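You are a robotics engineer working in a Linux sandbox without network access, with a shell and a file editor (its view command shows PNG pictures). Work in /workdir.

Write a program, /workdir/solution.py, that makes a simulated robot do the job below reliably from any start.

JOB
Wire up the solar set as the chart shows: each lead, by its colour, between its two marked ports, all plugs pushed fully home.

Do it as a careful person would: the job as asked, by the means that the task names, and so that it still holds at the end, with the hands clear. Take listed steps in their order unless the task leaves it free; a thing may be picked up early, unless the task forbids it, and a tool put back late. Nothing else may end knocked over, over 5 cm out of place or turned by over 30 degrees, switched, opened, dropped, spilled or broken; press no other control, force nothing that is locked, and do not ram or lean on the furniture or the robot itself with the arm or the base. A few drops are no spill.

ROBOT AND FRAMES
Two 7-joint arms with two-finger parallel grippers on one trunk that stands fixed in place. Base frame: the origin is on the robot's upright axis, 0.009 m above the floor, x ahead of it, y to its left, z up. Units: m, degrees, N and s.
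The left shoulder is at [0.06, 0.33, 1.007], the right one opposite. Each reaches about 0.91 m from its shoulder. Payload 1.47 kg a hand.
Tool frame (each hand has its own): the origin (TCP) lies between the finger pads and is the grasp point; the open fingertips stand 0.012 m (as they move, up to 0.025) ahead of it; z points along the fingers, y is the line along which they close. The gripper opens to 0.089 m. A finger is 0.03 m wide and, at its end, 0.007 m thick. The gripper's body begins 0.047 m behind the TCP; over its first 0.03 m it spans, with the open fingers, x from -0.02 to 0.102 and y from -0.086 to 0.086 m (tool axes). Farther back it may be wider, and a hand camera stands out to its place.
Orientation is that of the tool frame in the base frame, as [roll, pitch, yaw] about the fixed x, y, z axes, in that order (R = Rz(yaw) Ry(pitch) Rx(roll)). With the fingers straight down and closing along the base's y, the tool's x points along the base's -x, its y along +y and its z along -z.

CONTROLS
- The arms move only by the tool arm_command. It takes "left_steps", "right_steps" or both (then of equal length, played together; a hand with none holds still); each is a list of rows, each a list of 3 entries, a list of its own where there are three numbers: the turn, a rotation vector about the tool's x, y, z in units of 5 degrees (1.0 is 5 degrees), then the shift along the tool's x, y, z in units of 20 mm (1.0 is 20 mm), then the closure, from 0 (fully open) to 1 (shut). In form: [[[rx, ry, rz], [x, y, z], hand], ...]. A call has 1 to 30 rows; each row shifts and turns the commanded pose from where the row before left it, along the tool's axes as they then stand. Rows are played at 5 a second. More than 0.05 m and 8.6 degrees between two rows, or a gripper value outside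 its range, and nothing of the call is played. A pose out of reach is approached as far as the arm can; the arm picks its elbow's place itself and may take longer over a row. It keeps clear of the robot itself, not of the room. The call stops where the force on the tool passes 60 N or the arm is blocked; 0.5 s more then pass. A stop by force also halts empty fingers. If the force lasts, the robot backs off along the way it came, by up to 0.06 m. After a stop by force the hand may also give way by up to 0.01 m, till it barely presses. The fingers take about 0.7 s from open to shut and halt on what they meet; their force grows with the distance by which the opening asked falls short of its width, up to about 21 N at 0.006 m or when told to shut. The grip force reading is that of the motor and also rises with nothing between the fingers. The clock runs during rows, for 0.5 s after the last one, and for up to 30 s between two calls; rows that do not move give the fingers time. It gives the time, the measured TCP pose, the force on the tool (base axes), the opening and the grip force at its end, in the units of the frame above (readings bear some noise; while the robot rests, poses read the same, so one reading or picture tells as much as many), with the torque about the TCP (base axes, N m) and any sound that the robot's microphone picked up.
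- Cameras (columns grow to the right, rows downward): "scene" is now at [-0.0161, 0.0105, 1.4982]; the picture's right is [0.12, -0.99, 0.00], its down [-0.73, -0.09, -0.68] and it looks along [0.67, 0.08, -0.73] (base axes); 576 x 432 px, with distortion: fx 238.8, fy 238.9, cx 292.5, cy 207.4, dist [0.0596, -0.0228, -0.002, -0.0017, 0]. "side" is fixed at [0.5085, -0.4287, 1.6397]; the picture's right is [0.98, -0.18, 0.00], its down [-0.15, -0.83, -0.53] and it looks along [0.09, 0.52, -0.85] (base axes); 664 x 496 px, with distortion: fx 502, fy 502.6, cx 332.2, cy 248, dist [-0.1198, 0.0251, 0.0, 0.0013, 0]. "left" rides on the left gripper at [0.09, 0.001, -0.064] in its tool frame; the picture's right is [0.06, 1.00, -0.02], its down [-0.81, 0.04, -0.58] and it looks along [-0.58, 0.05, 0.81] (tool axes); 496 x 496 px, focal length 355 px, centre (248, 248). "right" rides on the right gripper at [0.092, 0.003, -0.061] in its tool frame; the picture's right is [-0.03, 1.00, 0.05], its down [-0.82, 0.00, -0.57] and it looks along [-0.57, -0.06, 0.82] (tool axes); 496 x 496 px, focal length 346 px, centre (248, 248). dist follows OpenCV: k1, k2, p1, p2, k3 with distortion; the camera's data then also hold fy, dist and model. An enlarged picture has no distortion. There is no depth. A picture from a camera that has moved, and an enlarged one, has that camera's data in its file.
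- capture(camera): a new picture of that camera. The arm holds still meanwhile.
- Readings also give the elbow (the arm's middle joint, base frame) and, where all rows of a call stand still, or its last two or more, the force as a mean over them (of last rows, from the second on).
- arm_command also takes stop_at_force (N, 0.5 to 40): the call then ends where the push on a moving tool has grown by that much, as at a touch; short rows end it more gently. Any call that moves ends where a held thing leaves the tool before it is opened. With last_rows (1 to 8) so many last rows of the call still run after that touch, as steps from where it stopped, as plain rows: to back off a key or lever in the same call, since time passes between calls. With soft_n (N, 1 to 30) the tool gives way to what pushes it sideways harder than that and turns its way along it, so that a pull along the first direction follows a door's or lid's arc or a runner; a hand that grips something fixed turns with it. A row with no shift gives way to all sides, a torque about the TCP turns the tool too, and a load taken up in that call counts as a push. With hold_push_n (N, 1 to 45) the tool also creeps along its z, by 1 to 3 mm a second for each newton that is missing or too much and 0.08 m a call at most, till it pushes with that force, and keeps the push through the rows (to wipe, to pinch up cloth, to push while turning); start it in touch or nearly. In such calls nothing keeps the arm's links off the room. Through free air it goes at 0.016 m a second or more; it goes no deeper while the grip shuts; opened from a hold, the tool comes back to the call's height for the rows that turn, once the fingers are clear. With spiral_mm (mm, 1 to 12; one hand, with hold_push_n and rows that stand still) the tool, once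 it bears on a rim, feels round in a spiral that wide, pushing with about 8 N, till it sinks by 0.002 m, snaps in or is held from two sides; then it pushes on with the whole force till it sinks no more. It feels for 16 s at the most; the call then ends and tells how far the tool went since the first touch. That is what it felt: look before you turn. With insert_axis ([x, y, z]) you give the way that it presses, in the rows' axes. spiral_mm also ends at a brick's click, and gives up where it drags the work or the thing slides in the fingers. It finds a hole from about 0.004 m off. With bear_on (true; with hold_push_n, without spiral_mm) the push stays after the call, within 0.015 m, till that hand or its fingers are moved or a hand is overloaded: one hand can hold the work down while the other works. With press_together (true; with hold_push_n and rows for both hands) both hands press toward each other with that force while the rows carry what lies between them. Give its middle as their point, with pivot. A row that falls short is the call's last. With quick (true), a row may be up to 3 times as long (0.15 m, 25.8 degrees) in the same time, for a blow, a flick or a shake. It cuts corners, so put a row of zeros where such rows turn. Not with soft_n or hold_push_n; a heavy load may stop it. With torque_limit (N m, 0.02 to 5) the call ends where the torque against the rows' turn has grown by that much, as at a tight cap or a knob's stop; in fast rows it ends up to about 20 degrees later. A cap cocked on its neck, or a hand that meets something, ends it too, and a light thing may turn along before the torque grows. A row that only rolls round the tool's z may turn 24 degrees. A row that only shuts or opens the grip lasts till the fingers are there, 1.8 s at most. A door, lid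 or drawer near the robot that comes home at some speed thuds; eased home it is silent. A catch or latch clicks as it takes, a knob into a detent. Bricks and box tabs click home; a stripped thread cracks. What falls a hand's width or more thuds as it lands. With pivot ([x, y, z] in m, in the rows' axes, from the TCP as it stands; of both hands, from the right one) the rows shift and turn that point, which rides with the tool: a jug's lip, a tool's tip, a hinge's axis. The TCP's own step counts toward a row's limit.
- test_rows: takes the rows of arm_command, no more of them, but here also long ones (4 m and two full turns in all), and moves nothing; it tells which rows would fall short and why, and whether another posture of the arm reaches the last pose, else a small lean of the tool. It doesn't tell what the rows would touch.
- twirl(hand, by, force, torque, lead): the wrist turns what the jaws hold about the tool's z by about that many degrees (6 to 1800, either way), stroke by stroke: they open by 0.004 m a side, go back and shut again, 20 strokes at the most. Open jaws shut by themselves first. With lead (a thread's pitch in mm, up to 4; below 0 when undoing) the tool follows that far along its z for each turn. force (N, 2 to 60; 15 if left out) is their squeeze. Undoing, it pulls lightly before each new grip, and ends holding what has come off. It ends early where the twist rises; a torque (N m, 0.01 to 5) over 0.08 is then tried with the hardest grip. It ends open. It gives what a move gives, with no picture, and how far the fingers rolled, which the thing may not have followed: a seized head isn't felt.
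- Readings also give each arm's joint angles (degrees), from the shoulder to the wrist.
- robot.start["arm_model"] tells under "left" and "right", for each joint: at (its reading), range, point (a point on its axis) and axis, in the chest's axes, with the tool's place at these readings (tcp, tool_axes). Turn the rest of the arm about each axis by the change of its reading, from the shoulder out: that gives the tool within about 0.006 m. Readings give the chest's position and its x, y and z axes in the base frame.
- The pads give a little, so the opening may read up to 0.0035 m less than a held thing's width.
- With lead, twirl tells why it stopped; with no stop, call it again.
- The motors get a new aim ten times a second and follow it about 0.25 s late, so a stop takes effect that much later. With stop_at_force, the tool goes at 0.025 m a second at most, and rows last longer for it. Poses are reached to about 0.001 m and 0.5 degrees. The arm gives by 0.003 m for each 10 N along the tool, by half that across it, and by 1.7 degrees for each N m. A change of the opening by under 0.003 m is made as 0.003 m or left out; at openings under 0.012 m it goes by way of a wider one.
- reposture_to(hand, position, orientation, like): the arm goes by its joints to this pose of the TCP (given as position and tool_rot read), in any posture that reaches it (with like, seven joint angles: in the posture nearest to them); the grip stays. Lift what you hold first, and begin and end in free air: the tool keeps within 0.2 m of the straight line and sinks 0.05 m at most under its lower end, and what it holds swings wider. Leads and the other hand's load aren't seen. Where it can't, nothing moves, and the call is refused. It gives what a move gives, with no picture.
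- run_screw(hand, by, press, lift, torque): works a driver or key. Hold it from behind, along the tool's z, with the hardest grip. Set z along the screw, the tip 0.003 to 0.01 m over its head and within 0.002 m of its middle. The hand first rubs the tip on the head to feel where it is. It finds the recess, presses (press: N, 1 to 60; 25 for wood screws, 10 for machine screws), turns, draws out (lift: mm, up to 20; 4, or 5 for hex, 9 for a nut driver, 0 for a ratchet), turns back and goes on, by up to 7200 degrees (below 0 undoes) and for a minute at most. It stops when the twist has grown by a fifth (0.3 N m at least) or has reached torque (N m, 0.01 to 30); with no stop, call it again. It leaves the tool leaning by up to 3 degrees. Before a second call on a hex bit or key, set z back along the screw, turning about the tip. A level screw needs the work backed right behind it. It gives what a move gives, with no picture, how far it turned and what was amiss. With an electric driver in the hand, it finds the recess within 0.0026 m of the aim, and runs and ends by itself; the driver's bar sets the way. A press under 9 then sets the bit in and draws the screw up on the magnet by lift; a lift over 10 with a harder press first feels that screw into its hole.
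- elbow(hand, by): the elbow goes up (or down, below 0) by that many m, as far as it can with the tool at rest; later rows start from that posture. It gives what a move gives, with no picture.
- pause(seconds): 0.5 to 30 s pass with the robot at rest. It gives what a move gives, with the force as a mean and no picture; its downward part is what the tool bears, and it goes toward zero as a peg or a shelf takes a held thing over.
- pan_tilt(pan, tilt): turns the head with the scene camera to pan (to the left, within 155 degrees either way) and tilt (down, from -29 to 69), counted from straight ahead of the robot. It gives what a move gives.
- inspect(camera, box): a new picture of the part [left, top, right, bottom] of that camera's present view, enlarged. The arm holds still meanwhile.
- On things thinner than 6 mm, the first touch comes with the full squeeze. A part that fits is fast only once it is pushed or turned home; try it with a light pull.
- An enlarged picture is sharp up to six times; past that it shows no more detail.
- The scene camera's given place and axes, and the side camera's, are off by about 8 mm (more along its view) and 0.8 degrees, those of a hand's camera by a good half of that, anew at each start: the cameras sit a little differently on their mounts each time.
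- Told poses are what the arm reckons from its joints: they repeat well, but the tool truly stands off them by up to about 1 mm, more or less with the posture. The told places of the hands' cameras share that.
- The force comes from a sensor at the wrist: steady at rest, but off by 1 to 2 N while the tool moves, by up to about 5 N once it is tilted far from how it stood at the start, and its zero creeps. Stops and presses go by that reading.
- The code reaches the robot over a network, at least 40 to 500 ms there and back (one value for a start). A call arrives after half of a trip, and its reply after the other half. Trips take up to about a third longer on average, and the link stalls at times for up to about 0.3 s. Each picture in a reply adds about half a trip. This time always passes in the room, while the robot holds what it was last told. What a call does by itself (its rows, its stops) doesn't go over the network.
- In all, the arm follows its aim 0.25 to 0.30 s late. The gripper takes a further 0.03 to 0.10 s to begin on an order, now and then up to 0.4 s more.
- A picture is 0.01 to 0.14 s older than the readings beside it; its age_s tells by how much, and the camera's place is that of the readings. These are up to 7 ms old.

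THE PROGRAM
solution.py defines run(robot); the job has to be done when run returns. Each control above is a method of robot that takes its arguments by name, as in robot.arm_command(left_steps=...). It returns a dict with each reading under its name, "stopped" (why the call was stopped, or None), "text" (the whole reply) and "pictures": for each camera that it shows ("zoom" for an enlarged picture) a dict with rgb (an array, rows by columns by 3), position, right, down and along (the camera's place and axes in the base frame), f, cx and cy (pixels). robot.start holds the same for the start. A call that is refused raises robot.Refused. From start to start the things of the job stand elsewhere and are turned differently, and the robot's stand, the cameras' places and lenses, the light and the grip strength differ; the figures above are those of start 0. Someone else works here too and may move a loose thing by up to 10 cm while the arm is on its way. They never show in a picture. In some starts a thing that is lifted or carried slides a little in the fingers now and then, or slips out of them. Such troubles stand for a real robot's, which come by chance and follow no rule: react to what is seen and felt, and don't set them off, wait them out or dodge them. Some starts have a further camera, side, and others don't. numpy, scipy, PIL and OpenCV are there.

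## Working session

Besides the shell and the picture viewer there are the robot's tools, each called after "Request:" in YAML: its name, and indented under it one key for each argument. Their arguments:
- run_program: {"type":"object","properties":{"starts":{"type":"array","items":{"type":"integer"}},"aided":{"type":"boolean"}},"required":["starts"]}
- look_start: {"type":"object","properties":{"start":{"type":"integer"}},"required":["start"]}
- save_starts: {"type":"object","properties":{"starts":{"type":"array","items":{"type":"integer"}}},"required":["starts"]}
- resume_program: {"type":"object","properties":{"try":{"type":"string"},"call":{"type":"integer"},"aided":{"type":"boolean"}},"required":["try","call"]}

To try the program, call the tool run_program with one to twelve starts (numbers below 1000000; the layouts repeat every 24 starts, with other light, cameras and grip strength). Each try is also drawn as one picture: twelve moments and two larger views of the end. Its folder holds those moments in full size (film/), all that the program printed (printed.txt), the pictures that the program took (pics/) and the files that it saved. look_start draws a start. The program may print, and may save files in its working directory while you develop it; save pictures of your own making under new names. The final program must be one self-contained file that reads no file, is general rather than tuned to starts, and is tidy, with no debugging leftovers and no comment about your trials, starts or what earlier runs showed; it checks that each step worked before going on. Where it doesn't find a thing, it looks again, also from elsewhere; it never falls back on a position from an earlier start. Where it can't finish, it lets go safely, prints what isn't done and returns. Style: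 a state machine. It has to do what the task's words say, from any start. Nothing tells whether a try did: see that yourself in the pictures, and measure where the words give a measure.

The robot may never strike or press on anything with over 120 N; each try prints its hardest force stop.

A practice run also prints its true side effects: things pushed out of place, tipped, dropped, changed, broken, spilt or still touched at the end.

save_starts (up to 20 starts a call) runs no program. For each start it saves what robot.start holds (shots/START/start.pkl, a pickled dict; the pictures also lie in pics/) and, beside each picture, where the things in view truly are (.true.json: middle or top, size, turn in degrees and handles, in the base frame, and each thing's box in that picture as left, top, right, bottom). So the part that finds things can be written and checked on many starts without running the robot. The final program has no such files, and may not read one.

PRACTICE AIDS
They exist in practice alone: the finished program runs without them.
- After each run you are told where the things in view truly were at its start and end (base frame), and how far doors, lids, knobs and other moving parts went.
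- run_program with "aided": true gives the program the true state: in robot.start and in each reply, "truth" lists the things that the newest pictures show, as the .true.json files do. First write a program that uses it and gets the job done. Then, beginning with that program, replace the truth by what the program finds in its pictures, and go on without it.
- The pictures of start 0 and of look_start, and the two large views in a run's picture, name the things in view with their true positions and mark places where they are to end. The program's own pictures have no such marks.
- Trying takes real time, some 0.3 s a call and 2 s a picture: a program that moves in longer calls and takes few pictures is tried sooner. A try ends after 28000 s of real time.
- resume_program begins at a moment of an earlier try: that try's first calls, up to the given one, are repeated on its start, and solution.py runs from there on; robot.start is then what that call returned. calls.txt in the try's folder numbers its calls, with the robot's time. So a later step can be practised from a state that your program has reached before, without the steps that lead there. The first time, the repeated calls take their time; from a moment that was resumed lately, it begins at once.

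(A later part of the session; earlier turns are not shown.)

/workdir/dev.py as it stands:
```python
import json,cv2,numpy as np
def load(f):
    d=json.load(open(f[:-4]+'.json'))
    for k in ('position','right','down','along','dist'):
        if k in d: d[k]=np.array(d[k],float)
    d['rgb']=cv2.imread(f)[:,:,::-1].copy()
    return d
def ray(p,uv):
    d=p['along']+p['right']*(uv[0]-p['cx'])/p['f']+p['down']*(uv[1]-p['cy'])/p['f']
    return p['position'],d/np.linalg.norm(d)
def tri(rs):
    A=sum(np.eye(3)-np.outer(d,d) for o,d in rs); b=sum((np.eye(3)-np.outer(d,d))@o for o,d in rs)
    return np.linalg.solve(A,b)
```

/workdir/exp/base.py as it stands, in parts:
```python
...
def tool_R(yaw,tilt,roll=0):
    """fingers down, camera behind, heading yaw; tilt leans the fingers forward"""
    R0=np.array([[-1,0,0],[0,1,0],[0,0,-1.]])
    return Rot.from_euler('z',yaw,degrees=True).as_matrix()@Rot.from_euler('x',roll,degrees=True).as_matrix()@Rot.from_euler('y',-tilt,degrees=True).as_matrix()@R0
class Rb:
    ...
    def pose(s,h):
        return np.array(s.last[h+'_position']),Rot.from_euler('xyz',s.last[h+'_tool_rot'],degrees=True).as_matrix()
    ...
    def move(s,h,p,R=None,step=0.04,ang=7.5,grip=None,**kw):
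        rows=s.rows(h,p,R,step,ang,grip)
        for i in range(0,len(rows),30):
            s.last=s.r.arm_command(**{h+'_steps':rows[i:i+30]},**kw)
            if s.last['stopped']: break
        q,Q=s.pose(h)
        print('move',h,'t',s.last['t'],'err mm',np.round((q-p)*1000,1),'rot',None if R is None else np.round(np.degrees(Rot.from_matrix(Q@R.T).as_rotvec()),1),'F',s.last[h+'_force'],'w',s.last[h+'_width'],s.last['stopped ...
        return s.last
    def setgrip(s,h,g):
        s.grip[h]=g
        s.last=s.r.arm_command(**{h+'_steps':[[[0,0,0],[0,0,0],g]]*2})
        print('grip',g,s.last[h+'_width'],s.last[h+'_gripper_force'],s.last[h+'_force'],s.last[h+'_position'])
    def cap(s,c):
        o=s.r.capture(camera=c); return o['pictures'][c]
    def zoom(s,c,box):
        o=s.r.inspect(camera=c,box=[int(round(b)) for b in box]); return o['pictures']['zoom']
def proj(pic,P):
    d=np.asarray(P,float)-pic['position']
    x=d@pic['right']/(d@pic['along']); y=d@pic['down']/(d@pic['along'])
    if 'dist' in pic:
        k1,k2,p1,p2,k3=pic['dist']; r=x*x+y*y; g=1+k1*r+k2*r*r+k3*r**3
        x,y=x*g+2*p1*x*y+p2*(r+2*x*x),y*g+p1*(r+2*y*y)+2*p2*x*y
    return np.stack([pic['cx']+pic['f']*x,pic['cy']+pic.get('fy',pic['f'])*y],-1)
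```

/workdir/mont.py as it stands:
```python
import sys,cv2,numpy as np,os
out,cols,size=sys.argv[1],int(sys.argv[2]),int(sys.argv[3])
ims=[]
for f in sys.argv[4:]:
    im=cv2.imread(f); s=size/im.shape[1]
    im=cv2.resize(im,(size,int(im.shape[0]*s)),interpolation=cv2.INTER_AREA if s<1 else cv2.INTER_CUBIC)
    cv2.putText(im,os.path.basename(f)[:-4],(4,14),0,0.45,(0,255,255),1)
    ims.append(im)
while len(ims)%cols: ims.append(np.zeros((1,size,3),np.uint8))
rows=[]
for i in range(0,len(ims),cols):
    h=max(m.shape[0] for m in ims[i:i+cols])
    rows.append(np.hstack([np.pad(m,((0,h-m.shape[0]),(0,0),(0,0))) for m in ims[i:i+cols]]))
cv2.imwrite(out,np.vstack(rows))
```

View /workdir/v/a.png

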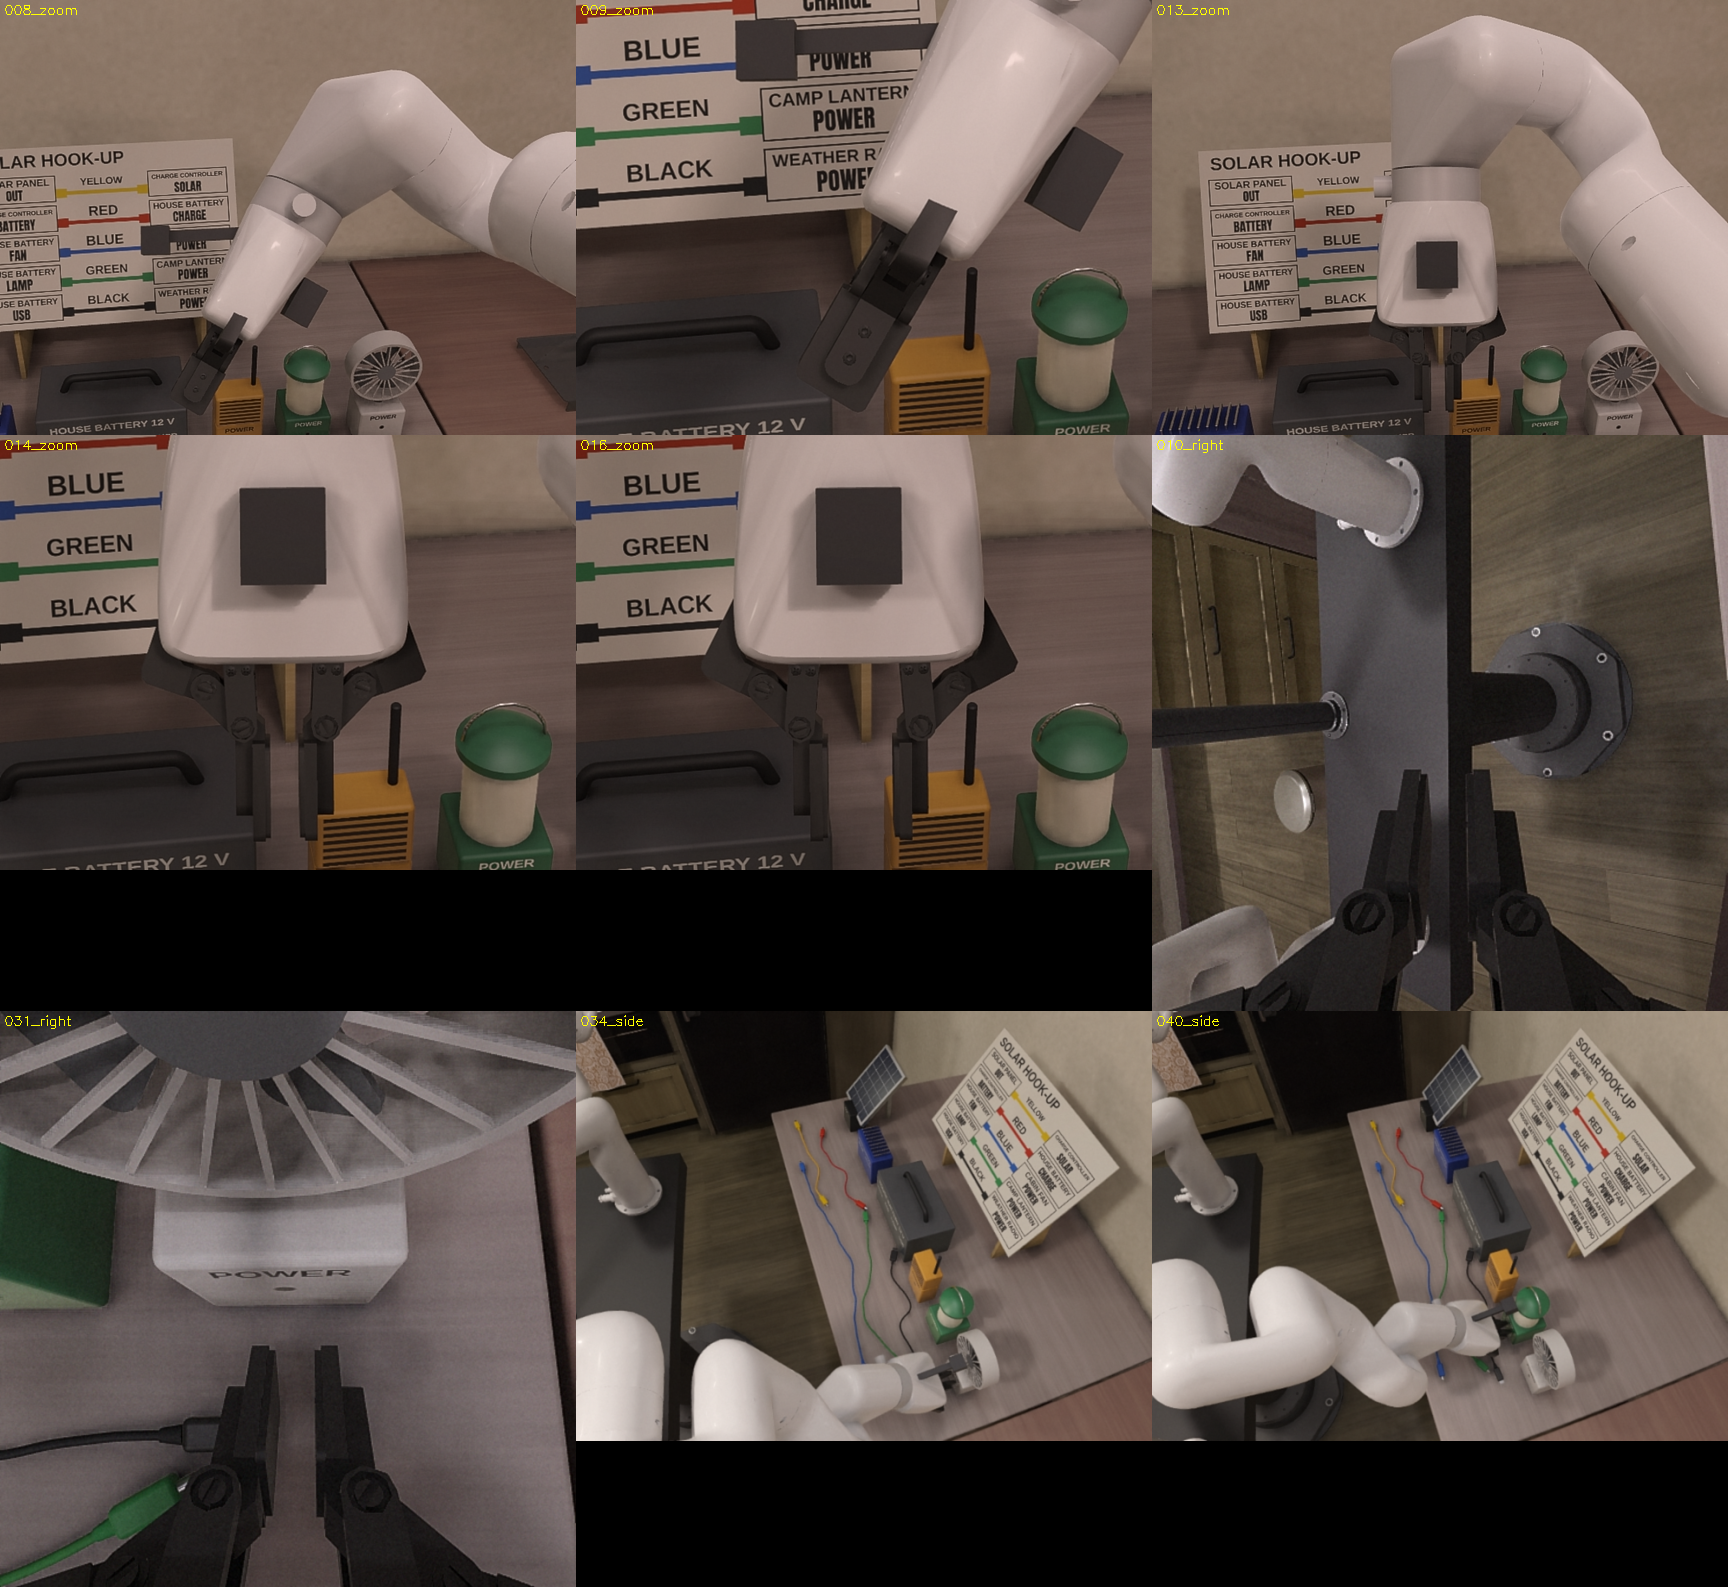

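```bash
cd /workdir; cat >> exp/base.py <<'EOF'
def TB(head,tilt): return tool_R(head+180,-tilt)
def hv(a): return np.array([np.cos(np.radians(a)),np.sin(np.radians(a)),0])
def plugs(o,name):
    return [t for t in o['truth'] if t['name']==name] if isinstance(o['truth'],list) else [t for t in o['truth']['things'] if t['name']==name]
def zat(b,h,P,half=42):
    pic=b.cap(h); u,v=proj(pic,P); return b.zoom(h,[u-half,v-half,u+half,v+half])
APEX=np.array([-0.015,0,0.025]); FRONT=np.array([0.015,0,0.025]); UP=np.array([0,0,1.])
EOF
cat exp/base.py exp/kin.py - > solution.py <<'EOF'
def run(robot):
    b=Rb(robot); h='right'
    b.move('left',[0.3,0.6,1.1])
    b.move(h,[0.45,-0.15,1.0],tool_R(-90,0,0))
    b.move(h,[0.6,-0.15,0.86],TB(7,40))
    for P in ([0.681,0.043,0.736],[0.68,-0.237,0.736],[0.565,-0.209,0.737]):
        b.move(h,[min(P[0]-0.03,0.62),P[1],0.81],TB(7,40))
        zat(b,h,P,60)
    for P in ([0.70,0.046,0.765],[0.71,-0.054,0.765],[0.736,-0.262,0.765]):
        for dy in (0.04,-0.04):
            b.move(h,np.array(P)+[-0.11,dy,0.0],TB(7,55))
            zat(b,h,P,42)
    head=-87; d=hv(head); c=np.array([0.565,-0.209,0.731])
    R=TB(head,45)
    apex=c+d*(0.0225-0.0095-0.0225)+UP*0.001
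    b.move(h,[0.6,-0.22,0.83],TB(0,45),grip=0.7)
    b.move(h,apex-R@APEX+UP*0.04,R)
    b.cap(h)
    b.move(h,apex-R@APEX+UP*0.004,R,step=0.01)
    b.move(h,apex-R@APEX,R,step=0.001)
    b.cap(h)
    b.setgrip(h,1)
    zat(b,h,c+UP*0.006,90)
    b.move(h,apex-R@APEX+UP*0.04,R,step=0.01)
    print(plugs(robot.capture(camera=h),'blue plug'))
    R=TB(7,45); P=np.array([0.735,-0.262,0.766])
    b.move(h,P-hv(7)*0.05-UP*0.005-R@APEX,R,step=0.02,ang=6)
    print(plugs(robot.capture(camera=h),'blue plug'))
    zat(b,h,P-hv(7)*0.03,110)
    zat(b,'side',P-hv(7)*0.03,50)
EOF
```

```text
(no output)
```

Request:
run_program:
  starts: [0]
  aided: true

```text
start 0: the program ran to its end; ended at 56 s after 47 calls; force stops 0; side effects: blue lead b is still touched; picture: runs/006_start0/film.png
truly, at the start (base frame, m): yellow lead middle [0.524, 0.368, 0.734]; yellow plug middle [0.499, 0.51, 0.737], turned 11.0 degrees; yellow plug middle [0.54, 0.229, 0.737], turned -158.0 degrees; red lead middle [0.588, 0.33, 0.734]; red plug middle [0.567, 0.467, 0.737], turned -13.0 degrees; red plug middle [0.631, 0.2, 0.737], turned -139.0 degrees; blue lead middle [0.551, 0.073, 0.734]; blue plug middle [0.498, 0.351, 0.737], turned 9.0 degrees; blue plug middle [0.565, -0.209, 0.737], turned -177.0 degrees; green lead middle [0.613, -0.033, 0.734]; green plug middle [0.636, 0.163, 0.737], turned -4.0 degrees; green plug middle [0.651, -0.215, 0.737], turned -144.0 degrees; black lead middle [0.673, -0.096, 0.734]; black plug middle [0.681, 0.043, 0.736], turned -22.0 degrees; black plug middle [0.68, -0.237, 0.736], turned -172.0 degrees
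truly, at the end (base frame, m): yellow lead middle [0.524, 0.368, 0.734]; yellow plug middle [0.499, 0.51, 0.737], turned 11.0 degrees; yellow plug middle [0.54, 0.229, 0.737], turned -158.0 degrees; red lead middle [0.588, 0.33, 0.734]; red plug middle [0.567, 0.467, 0.737], turned -13.0 degrees; red plug middle [0.631, 0.2, 0.737], turned -139.0 degrees; blue lead middle [0.568, -0.057, 0.739]; blue plug middle [0.518, 0.222, 0.737], turned 9.0 degrees; blue plug middle [0.693, -0.267, 0.764], turned -84.0 degrees; green lead middle [0.613, -0.033, 0.734]; green plug middle [0.636, 0.163, 0.737], turned -4.0 degrees; green plug middle [0.651, -0.215, 0.737], turned -144.0 degrees; black lead middle [0.673, -0.096, 0.734]; black plug middle [0.681, 0.043, 0.736], turned -22.0 degrees; black plug middle [0.68, -0.237, 0.736], turned -172.0 degrees
 right t 18.4 err mm [0.1 0.8 0.2] rot [-0.  0.  0.] F [0.0, 0.1, -0.3] w 0.0887 None [64.5, 25.5, -53.7, 151.3, -23.2, -29.7, 38.6] []
move right t 22.5 err mm [ 1.  -1.2  0.1] rot [0.3 0.  0. ] F [-0.2, 0.4, -0.3] w 0.0887 None [90.4, 67.9, -51.8, 110.1, 14.4, -13.3, 54.7] []
move right t 24.5 err mm [-1.3  0.9  0.5] rot [-0.2 -0.1  0.2] F [-0.1, 0.8, -0.3] w 0.0887 None [87.1, 63.0, -51.1, 122.8, 8.0, -25.3, 55.3] []
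move right t 26.4 err mm [ 0.3 -0.2  0.6] rot [-0.2 -0.   0.1] F [-0.1, 0.2, -0.5] w 0.0887 None [83.3, 62.1, -50.3, 123.5, 6.0, -27.9, 54.4] []
move right t 28.4 err mm [-0.9  0.4 -0.4] rot [ 0.4 -0.1 -0.3] F [-0.2, 0.0, -0.4] w 0.0887 None [75.3, 59.0, -49.0, 132.0, 1.1, -40.0, 52.5] []
move right t 31.1 err mm [ 0.7 -1.7  1.1] rot [-0.3  0.2 -0. ] F [0.1, 0.6, 0.7] w 0.0887 None [55.9, 60.2, -51.2, 133.1, -15.0, -54.6, 52.6] []
move right t 33.9 err mm [-0.4  2.3 -1.6] rot [-0.1  0.2  0. ] F [-0.1, 0.3, -0.2] w 0.0887 None [45.0, 63.1, -52.7, 132.3, -22.0, -63.5, 52.3] []
move right t 36.1 err mm [-0.6 -0.6  0.9] rot [-0.  -0.3 -0.2] F [0.3, 0.8, 0.0] w 0.0269 None [66.4, 36.0, -60.5, 140.6, -29.2, -29.3, 56.0] []
move right t 40.1 err mm [-0.2 -0.5 -0.6] rot [0.1 0.  0. ] F [-0.5, 0.7, -0.2] w 0.0269 None [77.6, 60.8, -60.6, 98.4, 10.2, 64.1, 106.9] []
move right t 42.2 err mm [ 0.1 -0.2  0.7] rot [0.1 0.  0. ] F [-0.6, 0.6, -0.2] w 0.0269 None [75.9, 64.0, -57.8, 97.7, 11.7, 61.6, 108.4] []
move right t 44.0 err mm [ 0.3 -0.   0.6] rot [0.1 0.  0. ] F [-0.6, 0.6, -0.3] w 0.0269 None [75.7, 64.3, -57.5, 97.6, 11.8, 61.2, 108.5] []
grip 1 0.0122 21.2 [-0.6, 0.5, -0.3] [0.5643, -0.1925, 0.7609]
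move right t 48.4 err mm [ 0.9  0.2 -0.1] rot [0.2 0.  0. ] F [-0.6, 0.8, -0.5] w 0.0122 None [77.3, 60.6, -60.3, 98.2, 9.8, 64.1, 107.2] []
[{'name': 'blue plug', 'centre': [0.497, 0.351, 0.737], 'size': [0.012, 0.011, 0.045], 'yaw': 10.0, 'tilt': 90, 'foot_top_z': [0.731, 0.743]}, {'name': 'blue plug', 'centre': [0.566, -0.208, 0.776], 'size': [0.012, 0.011, 0.045], 'yaw': -177.0, 'tilt': 90, 'foot_top_z': [0.77, 0.782]}]
move right t 53.7 err mm [-0.8  0.3 -1.5] rot [-0.   0.3  0.2] F [-0.1, 0.5, -0.5] w 0.0122 None [33.0, 44.7, -40.3, 120.7, -42.2, -34.6, 53.2] []
[{'name': 'blue plug', 'centre': [0.518, 0.222, 0.737], 'size': [0.012, 0.011, 0.045], 'yaw': 9.0, 'tilt': 90, 'foot_top_z': [0.731, 0.743]}, {'name': 'blue plug', 'centre': [0.693, -0.267, 0.764], 'size': [0.012, 0.011, 0.045], 'yaw': -84.0, 'tilt': 89, 'foot_top_z': [0.758, 0.77]}]
```

```bash
cd /workdir; P=runs/006_start0/pics; python3 mont.py v/a.png 4 496 $P/*_zoom.png; cat runs/006_start0/calls.txt | tail -12
```

```text
36 44.2 s capture
37 46.0 s arm_command
38 46.3 s capture
39 46.7 s inspect
40 48.4 s arm_command
41 48.7 s capture
42 53.7 s arm_command
43 53.9 s capture
44 54.3 s capture
45 54.8 s inspect
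46 55.1 s capture
47 55.5 s inspect
```

View /workdir/v/a.png

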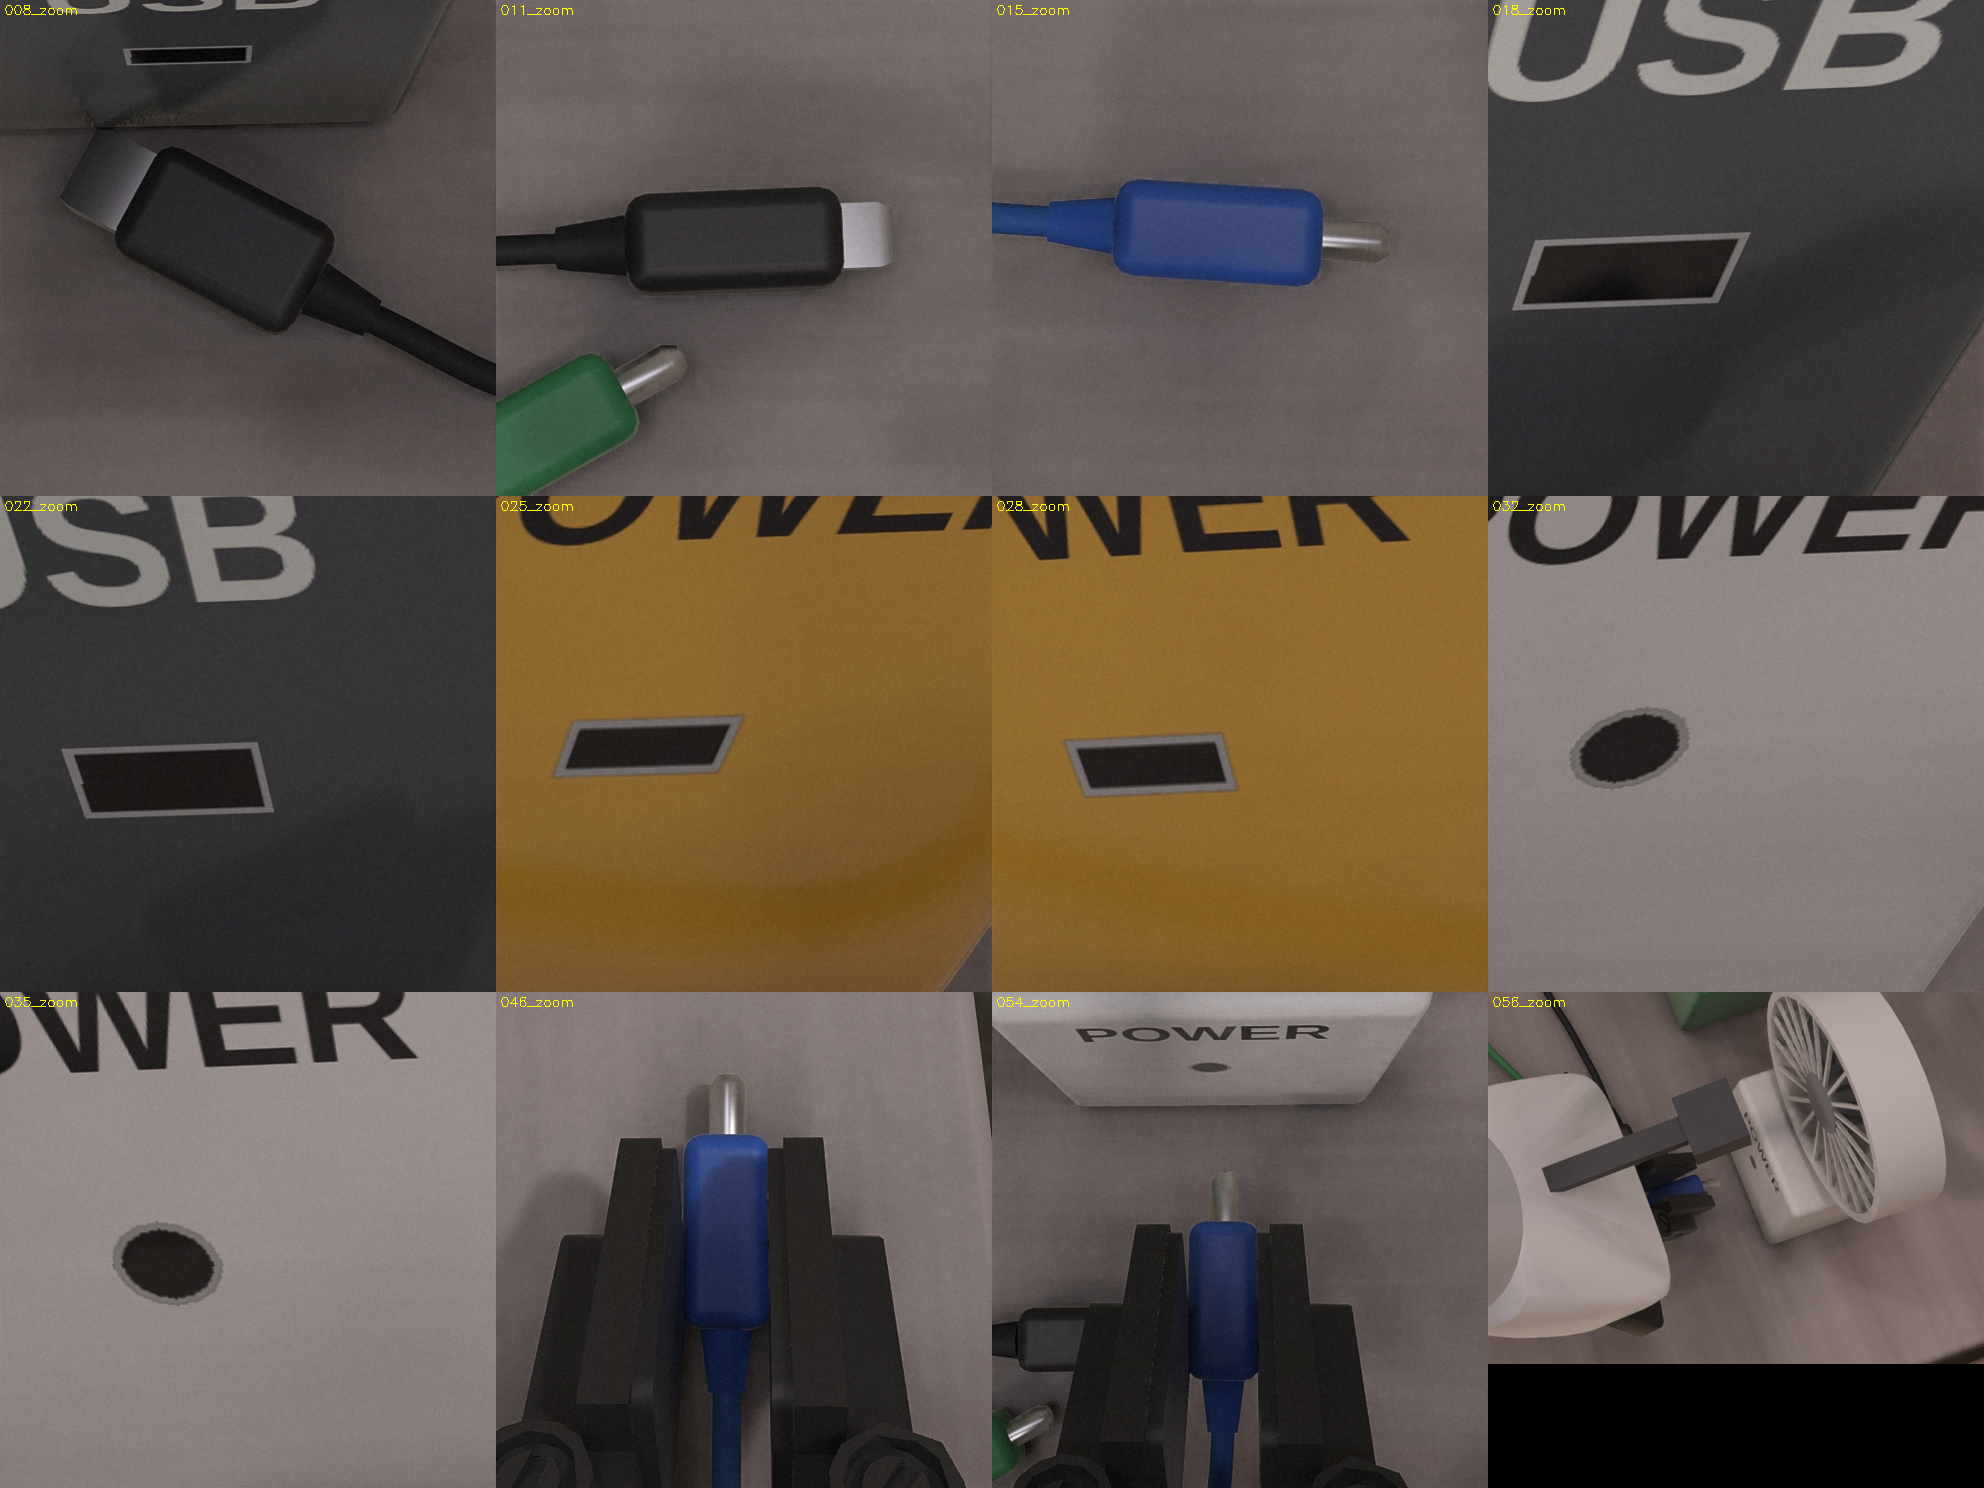

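View /workdir/runs/006_start0/film.png

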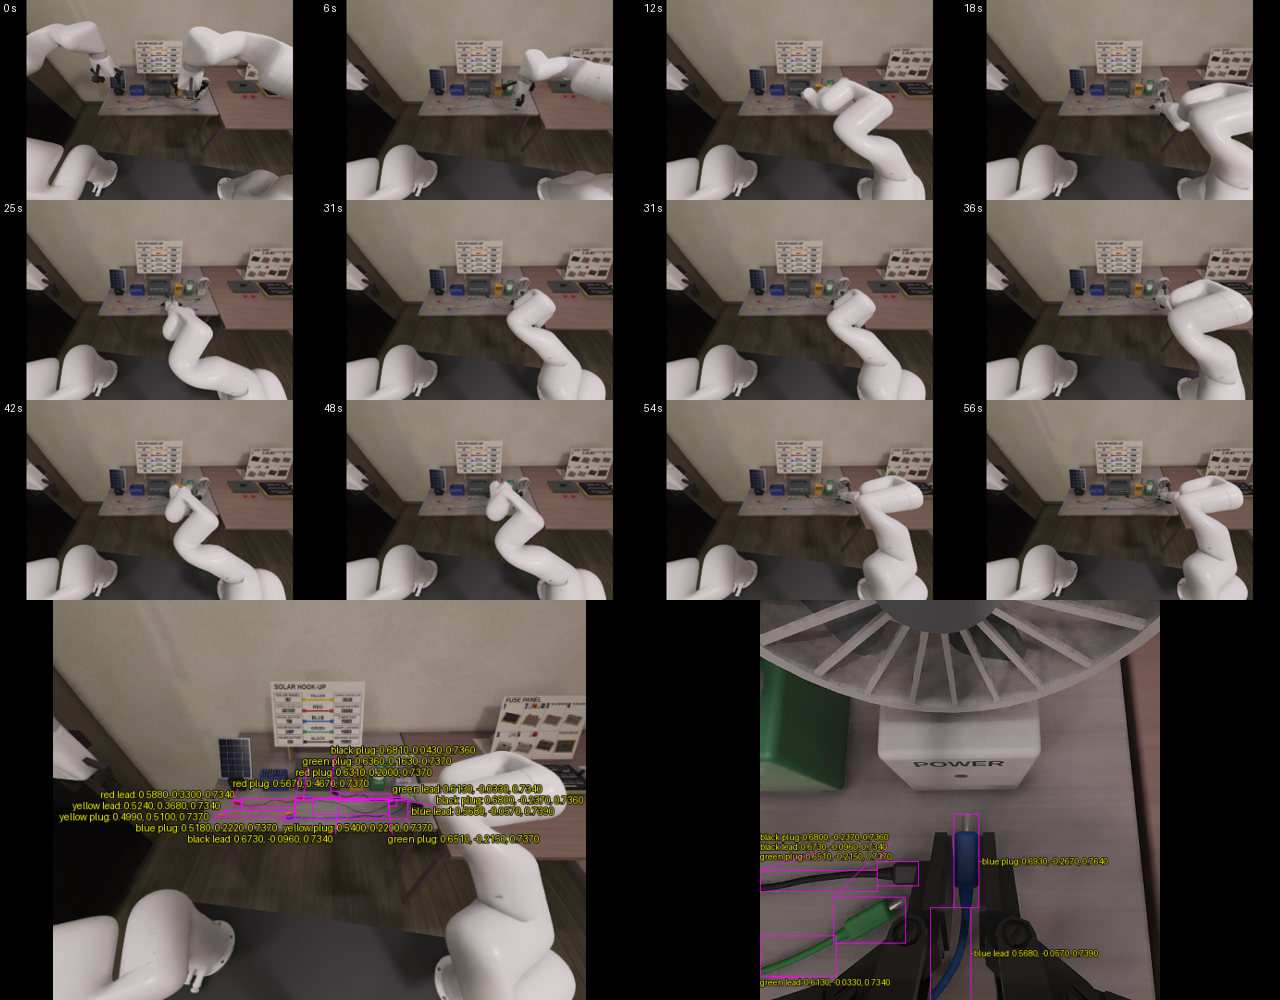

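```bash
cd /workdir; sed -i "s/s.last\['stopped'\],s.last\[h+'_joint angles'\],list(s.last\['pictures'\]))/(s.last['stopped'] or '')[:60]) if s.n==0 else 0/" exp/base.py
cat exp/base.py exp/kin.py - > solution.py <<'EOF'
def run(robot):
    b=Rb(robot); h='right'; b.grip[h]=1; b.n=1
    b.last=robot.pause(seconds=0.5)
    p0,_=b.pose(h); R=TB(7,45); n=hv(7); l=hv(97)
    def tr(): 
        t=min(plugs(robot.capture(camera=h),'blue plug'),key=lambda t:t['centre'][1]); return t['centre'],t['yaw'],t['tilt']
    def st(tag):
        q=b.pose(h)[0]-p0; F=np.array(b.last[h+'_force'])
        print(tag,np.round(np.array([q@n,q@l,q[2]])*1000,1),'F',np.round([F@n,F@l,F[2]],1),(b.last['stopped'] or '')[:16],[x for x in b.last['text'].split('\n') if 'sound' in x or 'heard' in x],tr())
    for dy,dz in [(8,2),(6,2),(5,2),(4,2),(3,2)]:
        p=p0+l*dy/1000+UP*dz/1000
        b.move(h,p+n*0.015,R,step=0.005)
        b.move(h,p+n*0.036,R,step=0.0008,stop_at_force=2.5)
        st(f'{dy} {dz}')
    for k in range(14):
        b.last=robot.arm_command(right_steps=[[[0,0,0],list(map(float,R.T@n*0.001/0.02)),1]])
        st('step')
    print(b.last['text'])
    zat(b,h,b.pose(h)[0]+n*0.03-UP*0.02,60)
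    b.setgrip(h,0.75); st('open')
    zat(b,h,b.pose(h)[0]+n*0.03-UP*0.02,60)
EOF
```

```text
(no output)
```

Request:
resume_program:
  try: "006_start0"
  call: 47
  aided: true

```text
start 0: the program ran to its end; ended at 100 s after 50 calls; force stops 0; side effects: none; picture: runs/007_start0/film.png
truly, at the start (base frame, m): yellow lead middle [0.524, 0.368, 0.734]; yellow plug middle [0.499, 0.51, 0.737], turned 11.0 degrees; yellow plug middle [0.54, 0.229, 0.737], turned -158.0 degrees; red lead middle [0.588, 0.33, 0.734]; red plug middle [0.567, 0.467, 0.737], turned -13.0 degrees; red plug middle [0.631, 0.2, 0.737], turned -139.0 degrees; blue lead middle [0.551, 0.073, 0.734]; blue plug middle [0.498, 0.351, 0.737], turned 9.0 degrees; blue plug middle [0.565, -0.209, 0.737], turned -177.0 degrees; green lead middle [0.613, -0.033, 0.734]; green plug middle [0.636, 0.163, 0.737], turned -4.0 degrees; green plug middle [0.651, -0.215, 0.737], turned -144.0 degrees; black lead middle [0.673, -0.096, 0.734]; black plug middle [0.681, 0.043, 0.736], turned -22.0 degrees; black plug middle [0.68, -0.237, 0.736], turned -172.0 degrees
truly, at the end (base frame, m): yellow lead middle [0.524, 0.368, 0.734]; yellow plug middle [0.499, 0.51, 0.737], turned 11.0 degrees; yellow plug middle [0.54, 0.229, 0.737], turned -158.0 degrees; red lead middle [0.588, 0.33, 0.734]; red plug middle [0.567, 0.467, 0.737], turned -13.0 degrees; red plug middle [0.631, 0.2, 0.737], turned -139.0 degrees; blue lead middle [0.572, -0.058, 0.734]; blue plug middle [0.519, 0.22, 0.737], turned 9.0 degrees; blue plug middle [0.693, -0.308, 0.737], turned -136.0 degrees; green lead middle [0.613, -0.033, 0.734]; green plug middle [0.636, 0.163, 0.737],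 turned -4.0 degrees; green plug middle [0.651, -0.215, 0.737], turned -144.0 degrees; black lead middle [0.673, -0.096, 0.734]; black plug middle [0.681, 0.043, 0.736], turned -22.0 degrees; black plug middle [0.68, -0.237, 0.736], turned -172.0 degrees
-84.0, 90)
6 2 [18.3  5.9  1.6] F [-0.4  0.5 -0.5] stopped in row 7 [] ([0.711, -0.259, 0.766], -84.0, 89)
5 2 [18.2  5.1  2.5] F [-0.3  0.1 -0.5] stopped in row 6 [] ([0.711, -0.26, 0.767], -84.0, 90)
4 2 [18.1  3.7  2.1] F [-0.4  0.6 -0.3] stopped in row 8 [] ([0.711, -0.261, 0.766], -84.0, 90)
3 2 [18.1  3.5  1.9] F [-0.5  0.7 -0.5] stopped in row 8 [] ([0.711, -0.261, 0.766], -84.0, 90)
step [18.1  3.5  1.7] F [-2.5  0.7  0.1]  [] ([0.711, -0.261, 0.766], -84.0, 90)
step [18.1  3.4  1.8] F [-5.2  0.6  0.8]  [] ([0.711, -0.261, 0.766], -84.0, 89)
step [18.2  3.4  1.8] F [-7.5  0.7  1.5]  [] ([0.711, -0.261, 0.766], -84.0, 89)
step [18.2  3.5  1.9] F [-9.9  0.7  2.5]  [] ([0.711, -0.261, 0.766], -84.0, 89)
step [18.3  3.5  1.9] F [-12.2   0.8   3.2]  [] ([0.711, -0.261, 0.766], -84.0, 89)
step [18.3  3.5  2. ] F [-14.5   0.8   3.9]  [] ([0.711, -0.261, 0.766], -84.0, 89)
step [18.3  3.5  2. ] F [-16.9   1.    4.7]  [] ([0.711, -0.261, 0.766], -84.0, 89)
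step [18.3  3.4  2. ] F [-19.2   1.1   5.5]  [] ([0.711, -0.261, 0.766], -84.0, 89)
step [18.3  3.4  2.1] F [-21.5   1.2   6.3]  [] ([0.711, -0.261, 0.766], -84.0, 89)
step [18.4  3.4  2.1] F [-23.8   1.5   6.9]  [] ([0.711, -0.261, 0.766], -84.0, 89)
step [18.4  3.4  2.1] F [-26.3   1.7   7.7]  [] ([0.711, -0.261, 0.766], -84.0, 89)
step [18.5  3.4  2.1] F [-28.5   1.6   8.4]  [] ([0.711, -0.261, 0.766], -83.0, 89)
step [18.5  3.4  2.1] F [-30.6   1.5   9.2]  [] ([0.711, -0.261, 0.766], -83.0, 89)
step [18.5  3.4  2.1] F [-30.9   1.5   9. ]  [] ([0.711, -0.261, 0.766], -83.0, 89)
t: 95.6
left_position: [0.2994, 0.6, 1.1002]
left_tool_rot: [-179.9, 0.1, 180.0]
left_force: [0.2, 0.0, -0.3]
left_ft_torque: [0.0, 0.04, 0.01]
left_width: 0.0887
left_gripper_force: 0.1
left_joint angles: [60.7, -74.9, -44.6, 110.2, -54.5, 123.7, -171.6]
left_elbow: [-0.041, 0.5859, 1.1198]
right_position: [0.6959, -0.2629, 0.7902]
right_tool_rot: [-179.9, -43.8, 6.9]
right_force: [-30.9, -2.3, 9.0]
right_ft_torque: [-0.07, 0.27, -0.03]
right_width: 0.0122
right_gripper_force: 20.8
right_joint angles: [27.9, 43.8, -34.8, 115.6, -46.1, -29.0, 55.1]
right_elbow: [0.2809, -0.247, 1.1891]
right joints allow a turn about the tool's z of: [310.0, -310.0]
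chest position: [-0.0008, 0.0, 1.007]
chest axes: [[1.0, 0.0, 0.0009], [0.0, 1.0, 0.0], [-0.0009, 0.0, 1.0]]
head pan, tilt: [6.9, 47.3]
grip 0.75 0.0224 0.1 [-0.1, 0.5, -0.6] [0.6959, -0.2629, 0.7904]
open [18.5  3.4  2.3] F [-0.   0.5 -0.6]  [] ([0.693, -0.308, 0.737], -136.0, 90)
```

```bash
cd /workdir; P=runs/007_start0/pics; python3 mont.py v/a.png 2 496 $(ls $P/*_zoom.png | tail -2); head -3 runs/007_start0/printed.txt; python3 -c "
from dev import *
P='runs/006_start0/pics/'
def r(n,u,v): return ray(load(P+n+'.png'),(u%496,v%496))
print(tri([r('032_zoom',1629,748),r('035_zoom',168,1263)]),tri([r('032_zoom',1629,748),r('035_zoom',168,1263),r('054_zoom',1210,1067)]))
o,d=r('054_zoom',1225,1171); print(o+d*(0.764-o[2])/d[2])
o,d=r('015_zoom',(1391+1048)/2,(243+221)/2); print(o+d*(0.737-o[2])/d[2])
print(tri([r('018_zoom',1631,271),r('022_zoom',168,780)]),tri([r('025_zoom',648,746),r('028_zoom',1151,765)]))
"
```

```text
8 2 [17.9  7.6  1.7] F [-0.3  0.6 -0.5] stopped in row 8 [] ([0.71, -0.257, 0.766], -84.0, 90)
6 2 [18.3  5.9  1.6] F [-0.4  0.5 -0.5] stopped in row 7 [] ([0.711, -0.259, 0.766], -84.0, 89)
5 2 [18.2  5.1  2.5] F [-0.3  0.1 -0.5] stopped in row 6 [] ([0.711, -0.26, 0.767], -84.0, 90)
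[ 0.73634868 -0.25587828  0.76273808] [ 0.73496233 -0.25617112  0.76390074]
[ 0.7166265  -0.26164441  0.764     ]
[ 0.56649103 -0.20613834  0.737     ]
[0.69850261 0.05249434 0.7635875 ] [ 0.70816986 -0.04735036  0.76534383]
```

View /workdir/v/a.png

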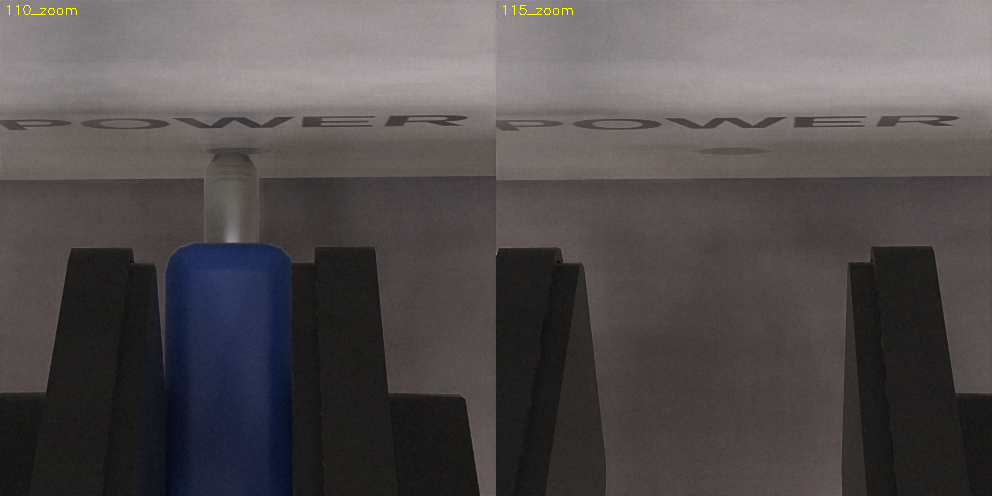

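```bash
cd /workdir; cat exp/base.py exp/kin.py - > solution.py <<'EOF'
def run(robot):
    b=Rb(robot); h='right'; b.grip[h]=1; b.n=1
    b.last=robot.pause(seconds=0.5)
    p0,_=b.pose(h); R=TB(7,45); n=hv(7); l=hv(97)
    def tr(): 
        t=min(plugs(robot.capture(camera=h),'blue plug'),key=lambda t:t['centre'][1]); return t['centre'],t['yaw'],t['tilt']
    def st(tag):
        q=b.pose(h)[0]-p0; F=np.array(b.last[h+'_force'])
        print(tag,np.round(np.array([q@n,q@l,q[2]])*1000,1),'F',np.round([F@n,F@l,F[2]],1),(b.last['stopped'] or '')[:16],[x for x in b.last['text'].split('\n') if 'sound' in x or 'heard' in x],tr())
        return q@n
    for dy,dz in [(3.2,z) for z in (-3,-2,-1,0,1,2,3,4,5,6,7)]:
        p=p0+l*dy/1000+UP*dz/1000
        b.move(h,p+n*0.015,R,step=0.005)
        b.move(h,p+n*0.036,R,step=0.0008,stop_at_force=2.5)
        if st(f'{dy} {dz}')>0.0195: break
    for k in range(14):
        b.last=robot.arm_command(right_steps=[[[0,0,0],list(map(float,R.T@n*0.0012/0.02)),1]])
        st('step')
    zat(b,h,b.pose(h)[0]+n*0.03-UP*0.02,60)
    b.setgrip(h,0.75); st('open')
    zat(b,h,b.pose(h)[0]+n*0.03-UP*0.02,60)
EOF
```

```text
(no output)
```

Request:
resume_program:
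  try: "006_start0"
  call: 47
  aided: true

```text
start 0: the program ran to its end; ended at 123 s after 68 calls; force stops 0; side effects: none; picture: runs/008_start0/film.png
truly, at the start (base frame, m): yellow lead middle [0.524, 0.368, 0.734]; yellow plug middle [0.499, 0.51, 0.737], turned 11.0 degrees; yellow plug middle [0.54, 0.229, 0.737], turned -158.0 degrees; red lead middle [0.588, 0.33, 0.734]; red plug middle [0.567, 0.467, 0.737], turned -13.0 degrees; red plug middle [0.631, 0.2, 0.737], turned -139.0 degrees; blue lead middle [0.551, 0.073, 0.734]; blue plug middle [0.498, 0.351, 0.737], turned 9.0 degrees; blue plug middle [0.565, -0.209, 0.737], turned -177.0 degrees; green lead middle [0.613, -0.033, 0.734]; green plug middle [0.636, 0.163, 0.737], turned -4.0 degrees; green plug middle [0.651, -0.215, 0.737], turned -144.0 degrees; black lead middle [0.673, -0.096, 0.734]; black plug middle [0.681, 0.043, 0.736], turned -22.0 degrees; black plug middle [0.68, -0.237, 0.736], turned -172.0 degrees
truly, at the end (base frame, m): yellow lead middle [0.524, 0.368, 0.734]; yellow plug middle [0.499, 0.51, 0.737], turned 11.0 degrees; yellow plug middle [0.54, 0.229, 0.737], turned -158.0 degrees; red lead middle [0.588, 0.33, 0.734]; red plug middle [0.567, 0.467, 0.737], turned -13.0 degrees; red plug middle [0.631, 0.2, 0.737], turned -139.0 degrees; blue lead middle [0.577, -0.06, 0.74]; blue plug middle [0.52, 0.216, 0.737], turned 8.0 degrees; blue plug middle [0.72, -0.261, 0.77], turned -83.0 degrees; green lead middle [0.613, -0.033, 0.734]; green plug middle [0.636, 0.163, 0.737], turned -4.0 degrees; green plug middle [0.651, -0.215, 0.737], turned -144.0 degrees; black lead middle [0.673, -0.096, 0.734]; black plug middle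 [0.681, 0.043, 0.736], turned -22.0 degrees; black plug middle [0.68, -0.237, 0.736], turned -172.0 degrees
3.2 -3 [18.2  3.1 -4.2] F [-0.8  0.5 -0.2] stopped in row 8 [] ([0.711, -0.262, 0.76], -84.0, 90)
3.2 -2 [18.1  3.5 -1.1] F [-0.8  0.5 -0.4] stopped in row 7 [] ([0.711, -0.261, 0.763], -84.0, 90)
3.2 -1 [18.2  3.1 -1.5] F [-0.1  0.4 -0.6] stopped in row 8 [] ([0.711, -0.262, 0.763], -84.0, 89)
3.2 0 [18.1  2.7  0.4] F [-0.9  0.4 -0.4] stopped in row 7 [] ([0.711, -0.262, 0.765], -83.0, 90)
3.2 1 [18.2  3.6  1. ] F [-0.6  0.5 -0.4] stopped in row 8 [] ([0.711, -0.261, 0.765], -84.0, 89)
3.2 2 [18.2  2.5  2.3] F [-0.3  0.4 -0.5] stopped in row 7 [] ([0.711, -0.262, 0.767], -83.0, 90)
3.2 3 [18.3  3.5  2.9] F [-0.3  0.4 -0.8] stopped in row 7 [] ([0.711, -0.261, 0.767], -84.0, 90)
3.2 4 [18.5  3.7  3.9] F [-0.1  0.4 -0.7] stopped in row 7 [] ([0.711, -0.261, 0.768], -83.0, 89)
3.2 5 [19.2  2.4  4.9] F [-0.4  0.6 -1.2] stopped in row 8 [] ([0.712, -0.262, 0.769], -84.0, 90)
3.2 6 [19.2  3.5  5.9] F [-0.4  0.6 -1. ] stopped in row 9 [] ([0.712, -0.261, 0.77], -83.0, 89)
3.2 7 [19.1  3.4  6.4] F [ 0.3  0.6 -1.4] stopped in row 8 [] ([0.712, -0.261, 0.771], -84.0, 90)
step [19.1  3.1  6.6] F [-1.8  0.1 -1.7]  [] ([0.712, -0.261, 0.771], -83.0, 90)
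step [19.3  3.   6.5] F [-5.1  0.4 -0.4]  [] ([0.712, -0.261, 0.771], -83.0, 90)
step [19.7  2.8  6.4] F [-6.1  0.7 -1.1]  [] ([0.712, -0.262, 0.771], -83.0, 89)
step [20.6  2.6  6.2] F [-7.4  0.3 -0.9]  [] ([0.713, -0.262, 0.77], -83.0, 89)
step [21.   2.6  5.9] F [-8.3 -0.1 -0.5]  [] ([0.714, -0.262, 0.77], -83.0, 89)
step [21.6  2.5  5.9] F [-10.6  -0.    0.4]  [] ([0.714, -0.262, 0.77], -83.0, 89)
step [21.8  2.5  5.9] F [-11.4  -0.1   0.7]  [] ([0.714, -0.262, 0.77], -83.0, 89)
step [22.2  2.4  5.7] F [-13.3  -0.2   1.4]  [] ([0.715, -0.262, 0.77], -83.0, 89)
step [22.7  2.4  5.7] F [-15.6  -0.1   2.3]  [] ([0.715, -0.262, 0.77], -83.0, 89)
step [22.7  2.4  5.7] F [-16.6  -0.1   2.7]  [] ([0.715, -0.262, 0.77], -83.0, 89)
step [23.2  2.6  5.8] F [-18.9   0.4   3.7]  [] ([0.716, -0.262, 0.77], -83.0, 89)
step [24.7  2.5  5.8] F [-16.9   0.4   2.9]  [] ([0.718, -0.261, 0.77], -83.0, 89)
step [25.9  2.4  5.6] F [-17.    0.5   2.8]  ['heard: snap'] ([0.719, -0.261, 0.77], -83.0, 89)
step [27.5  2.5  5.7] F [-16.7   0.    2.3]  [] ([0.72, -0.261, 0.77], -83.0, 89)
grip 0.75 0.0224 0.0 [-0.2, 0.7, -0.3] [0.7051, -0.2626, 0.7936]
open [27.7  2.5  5.5] F [-0.1  0.7 -0.3]  [] ([0.72, -0.261, 0.77], -83.0, 89)
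```

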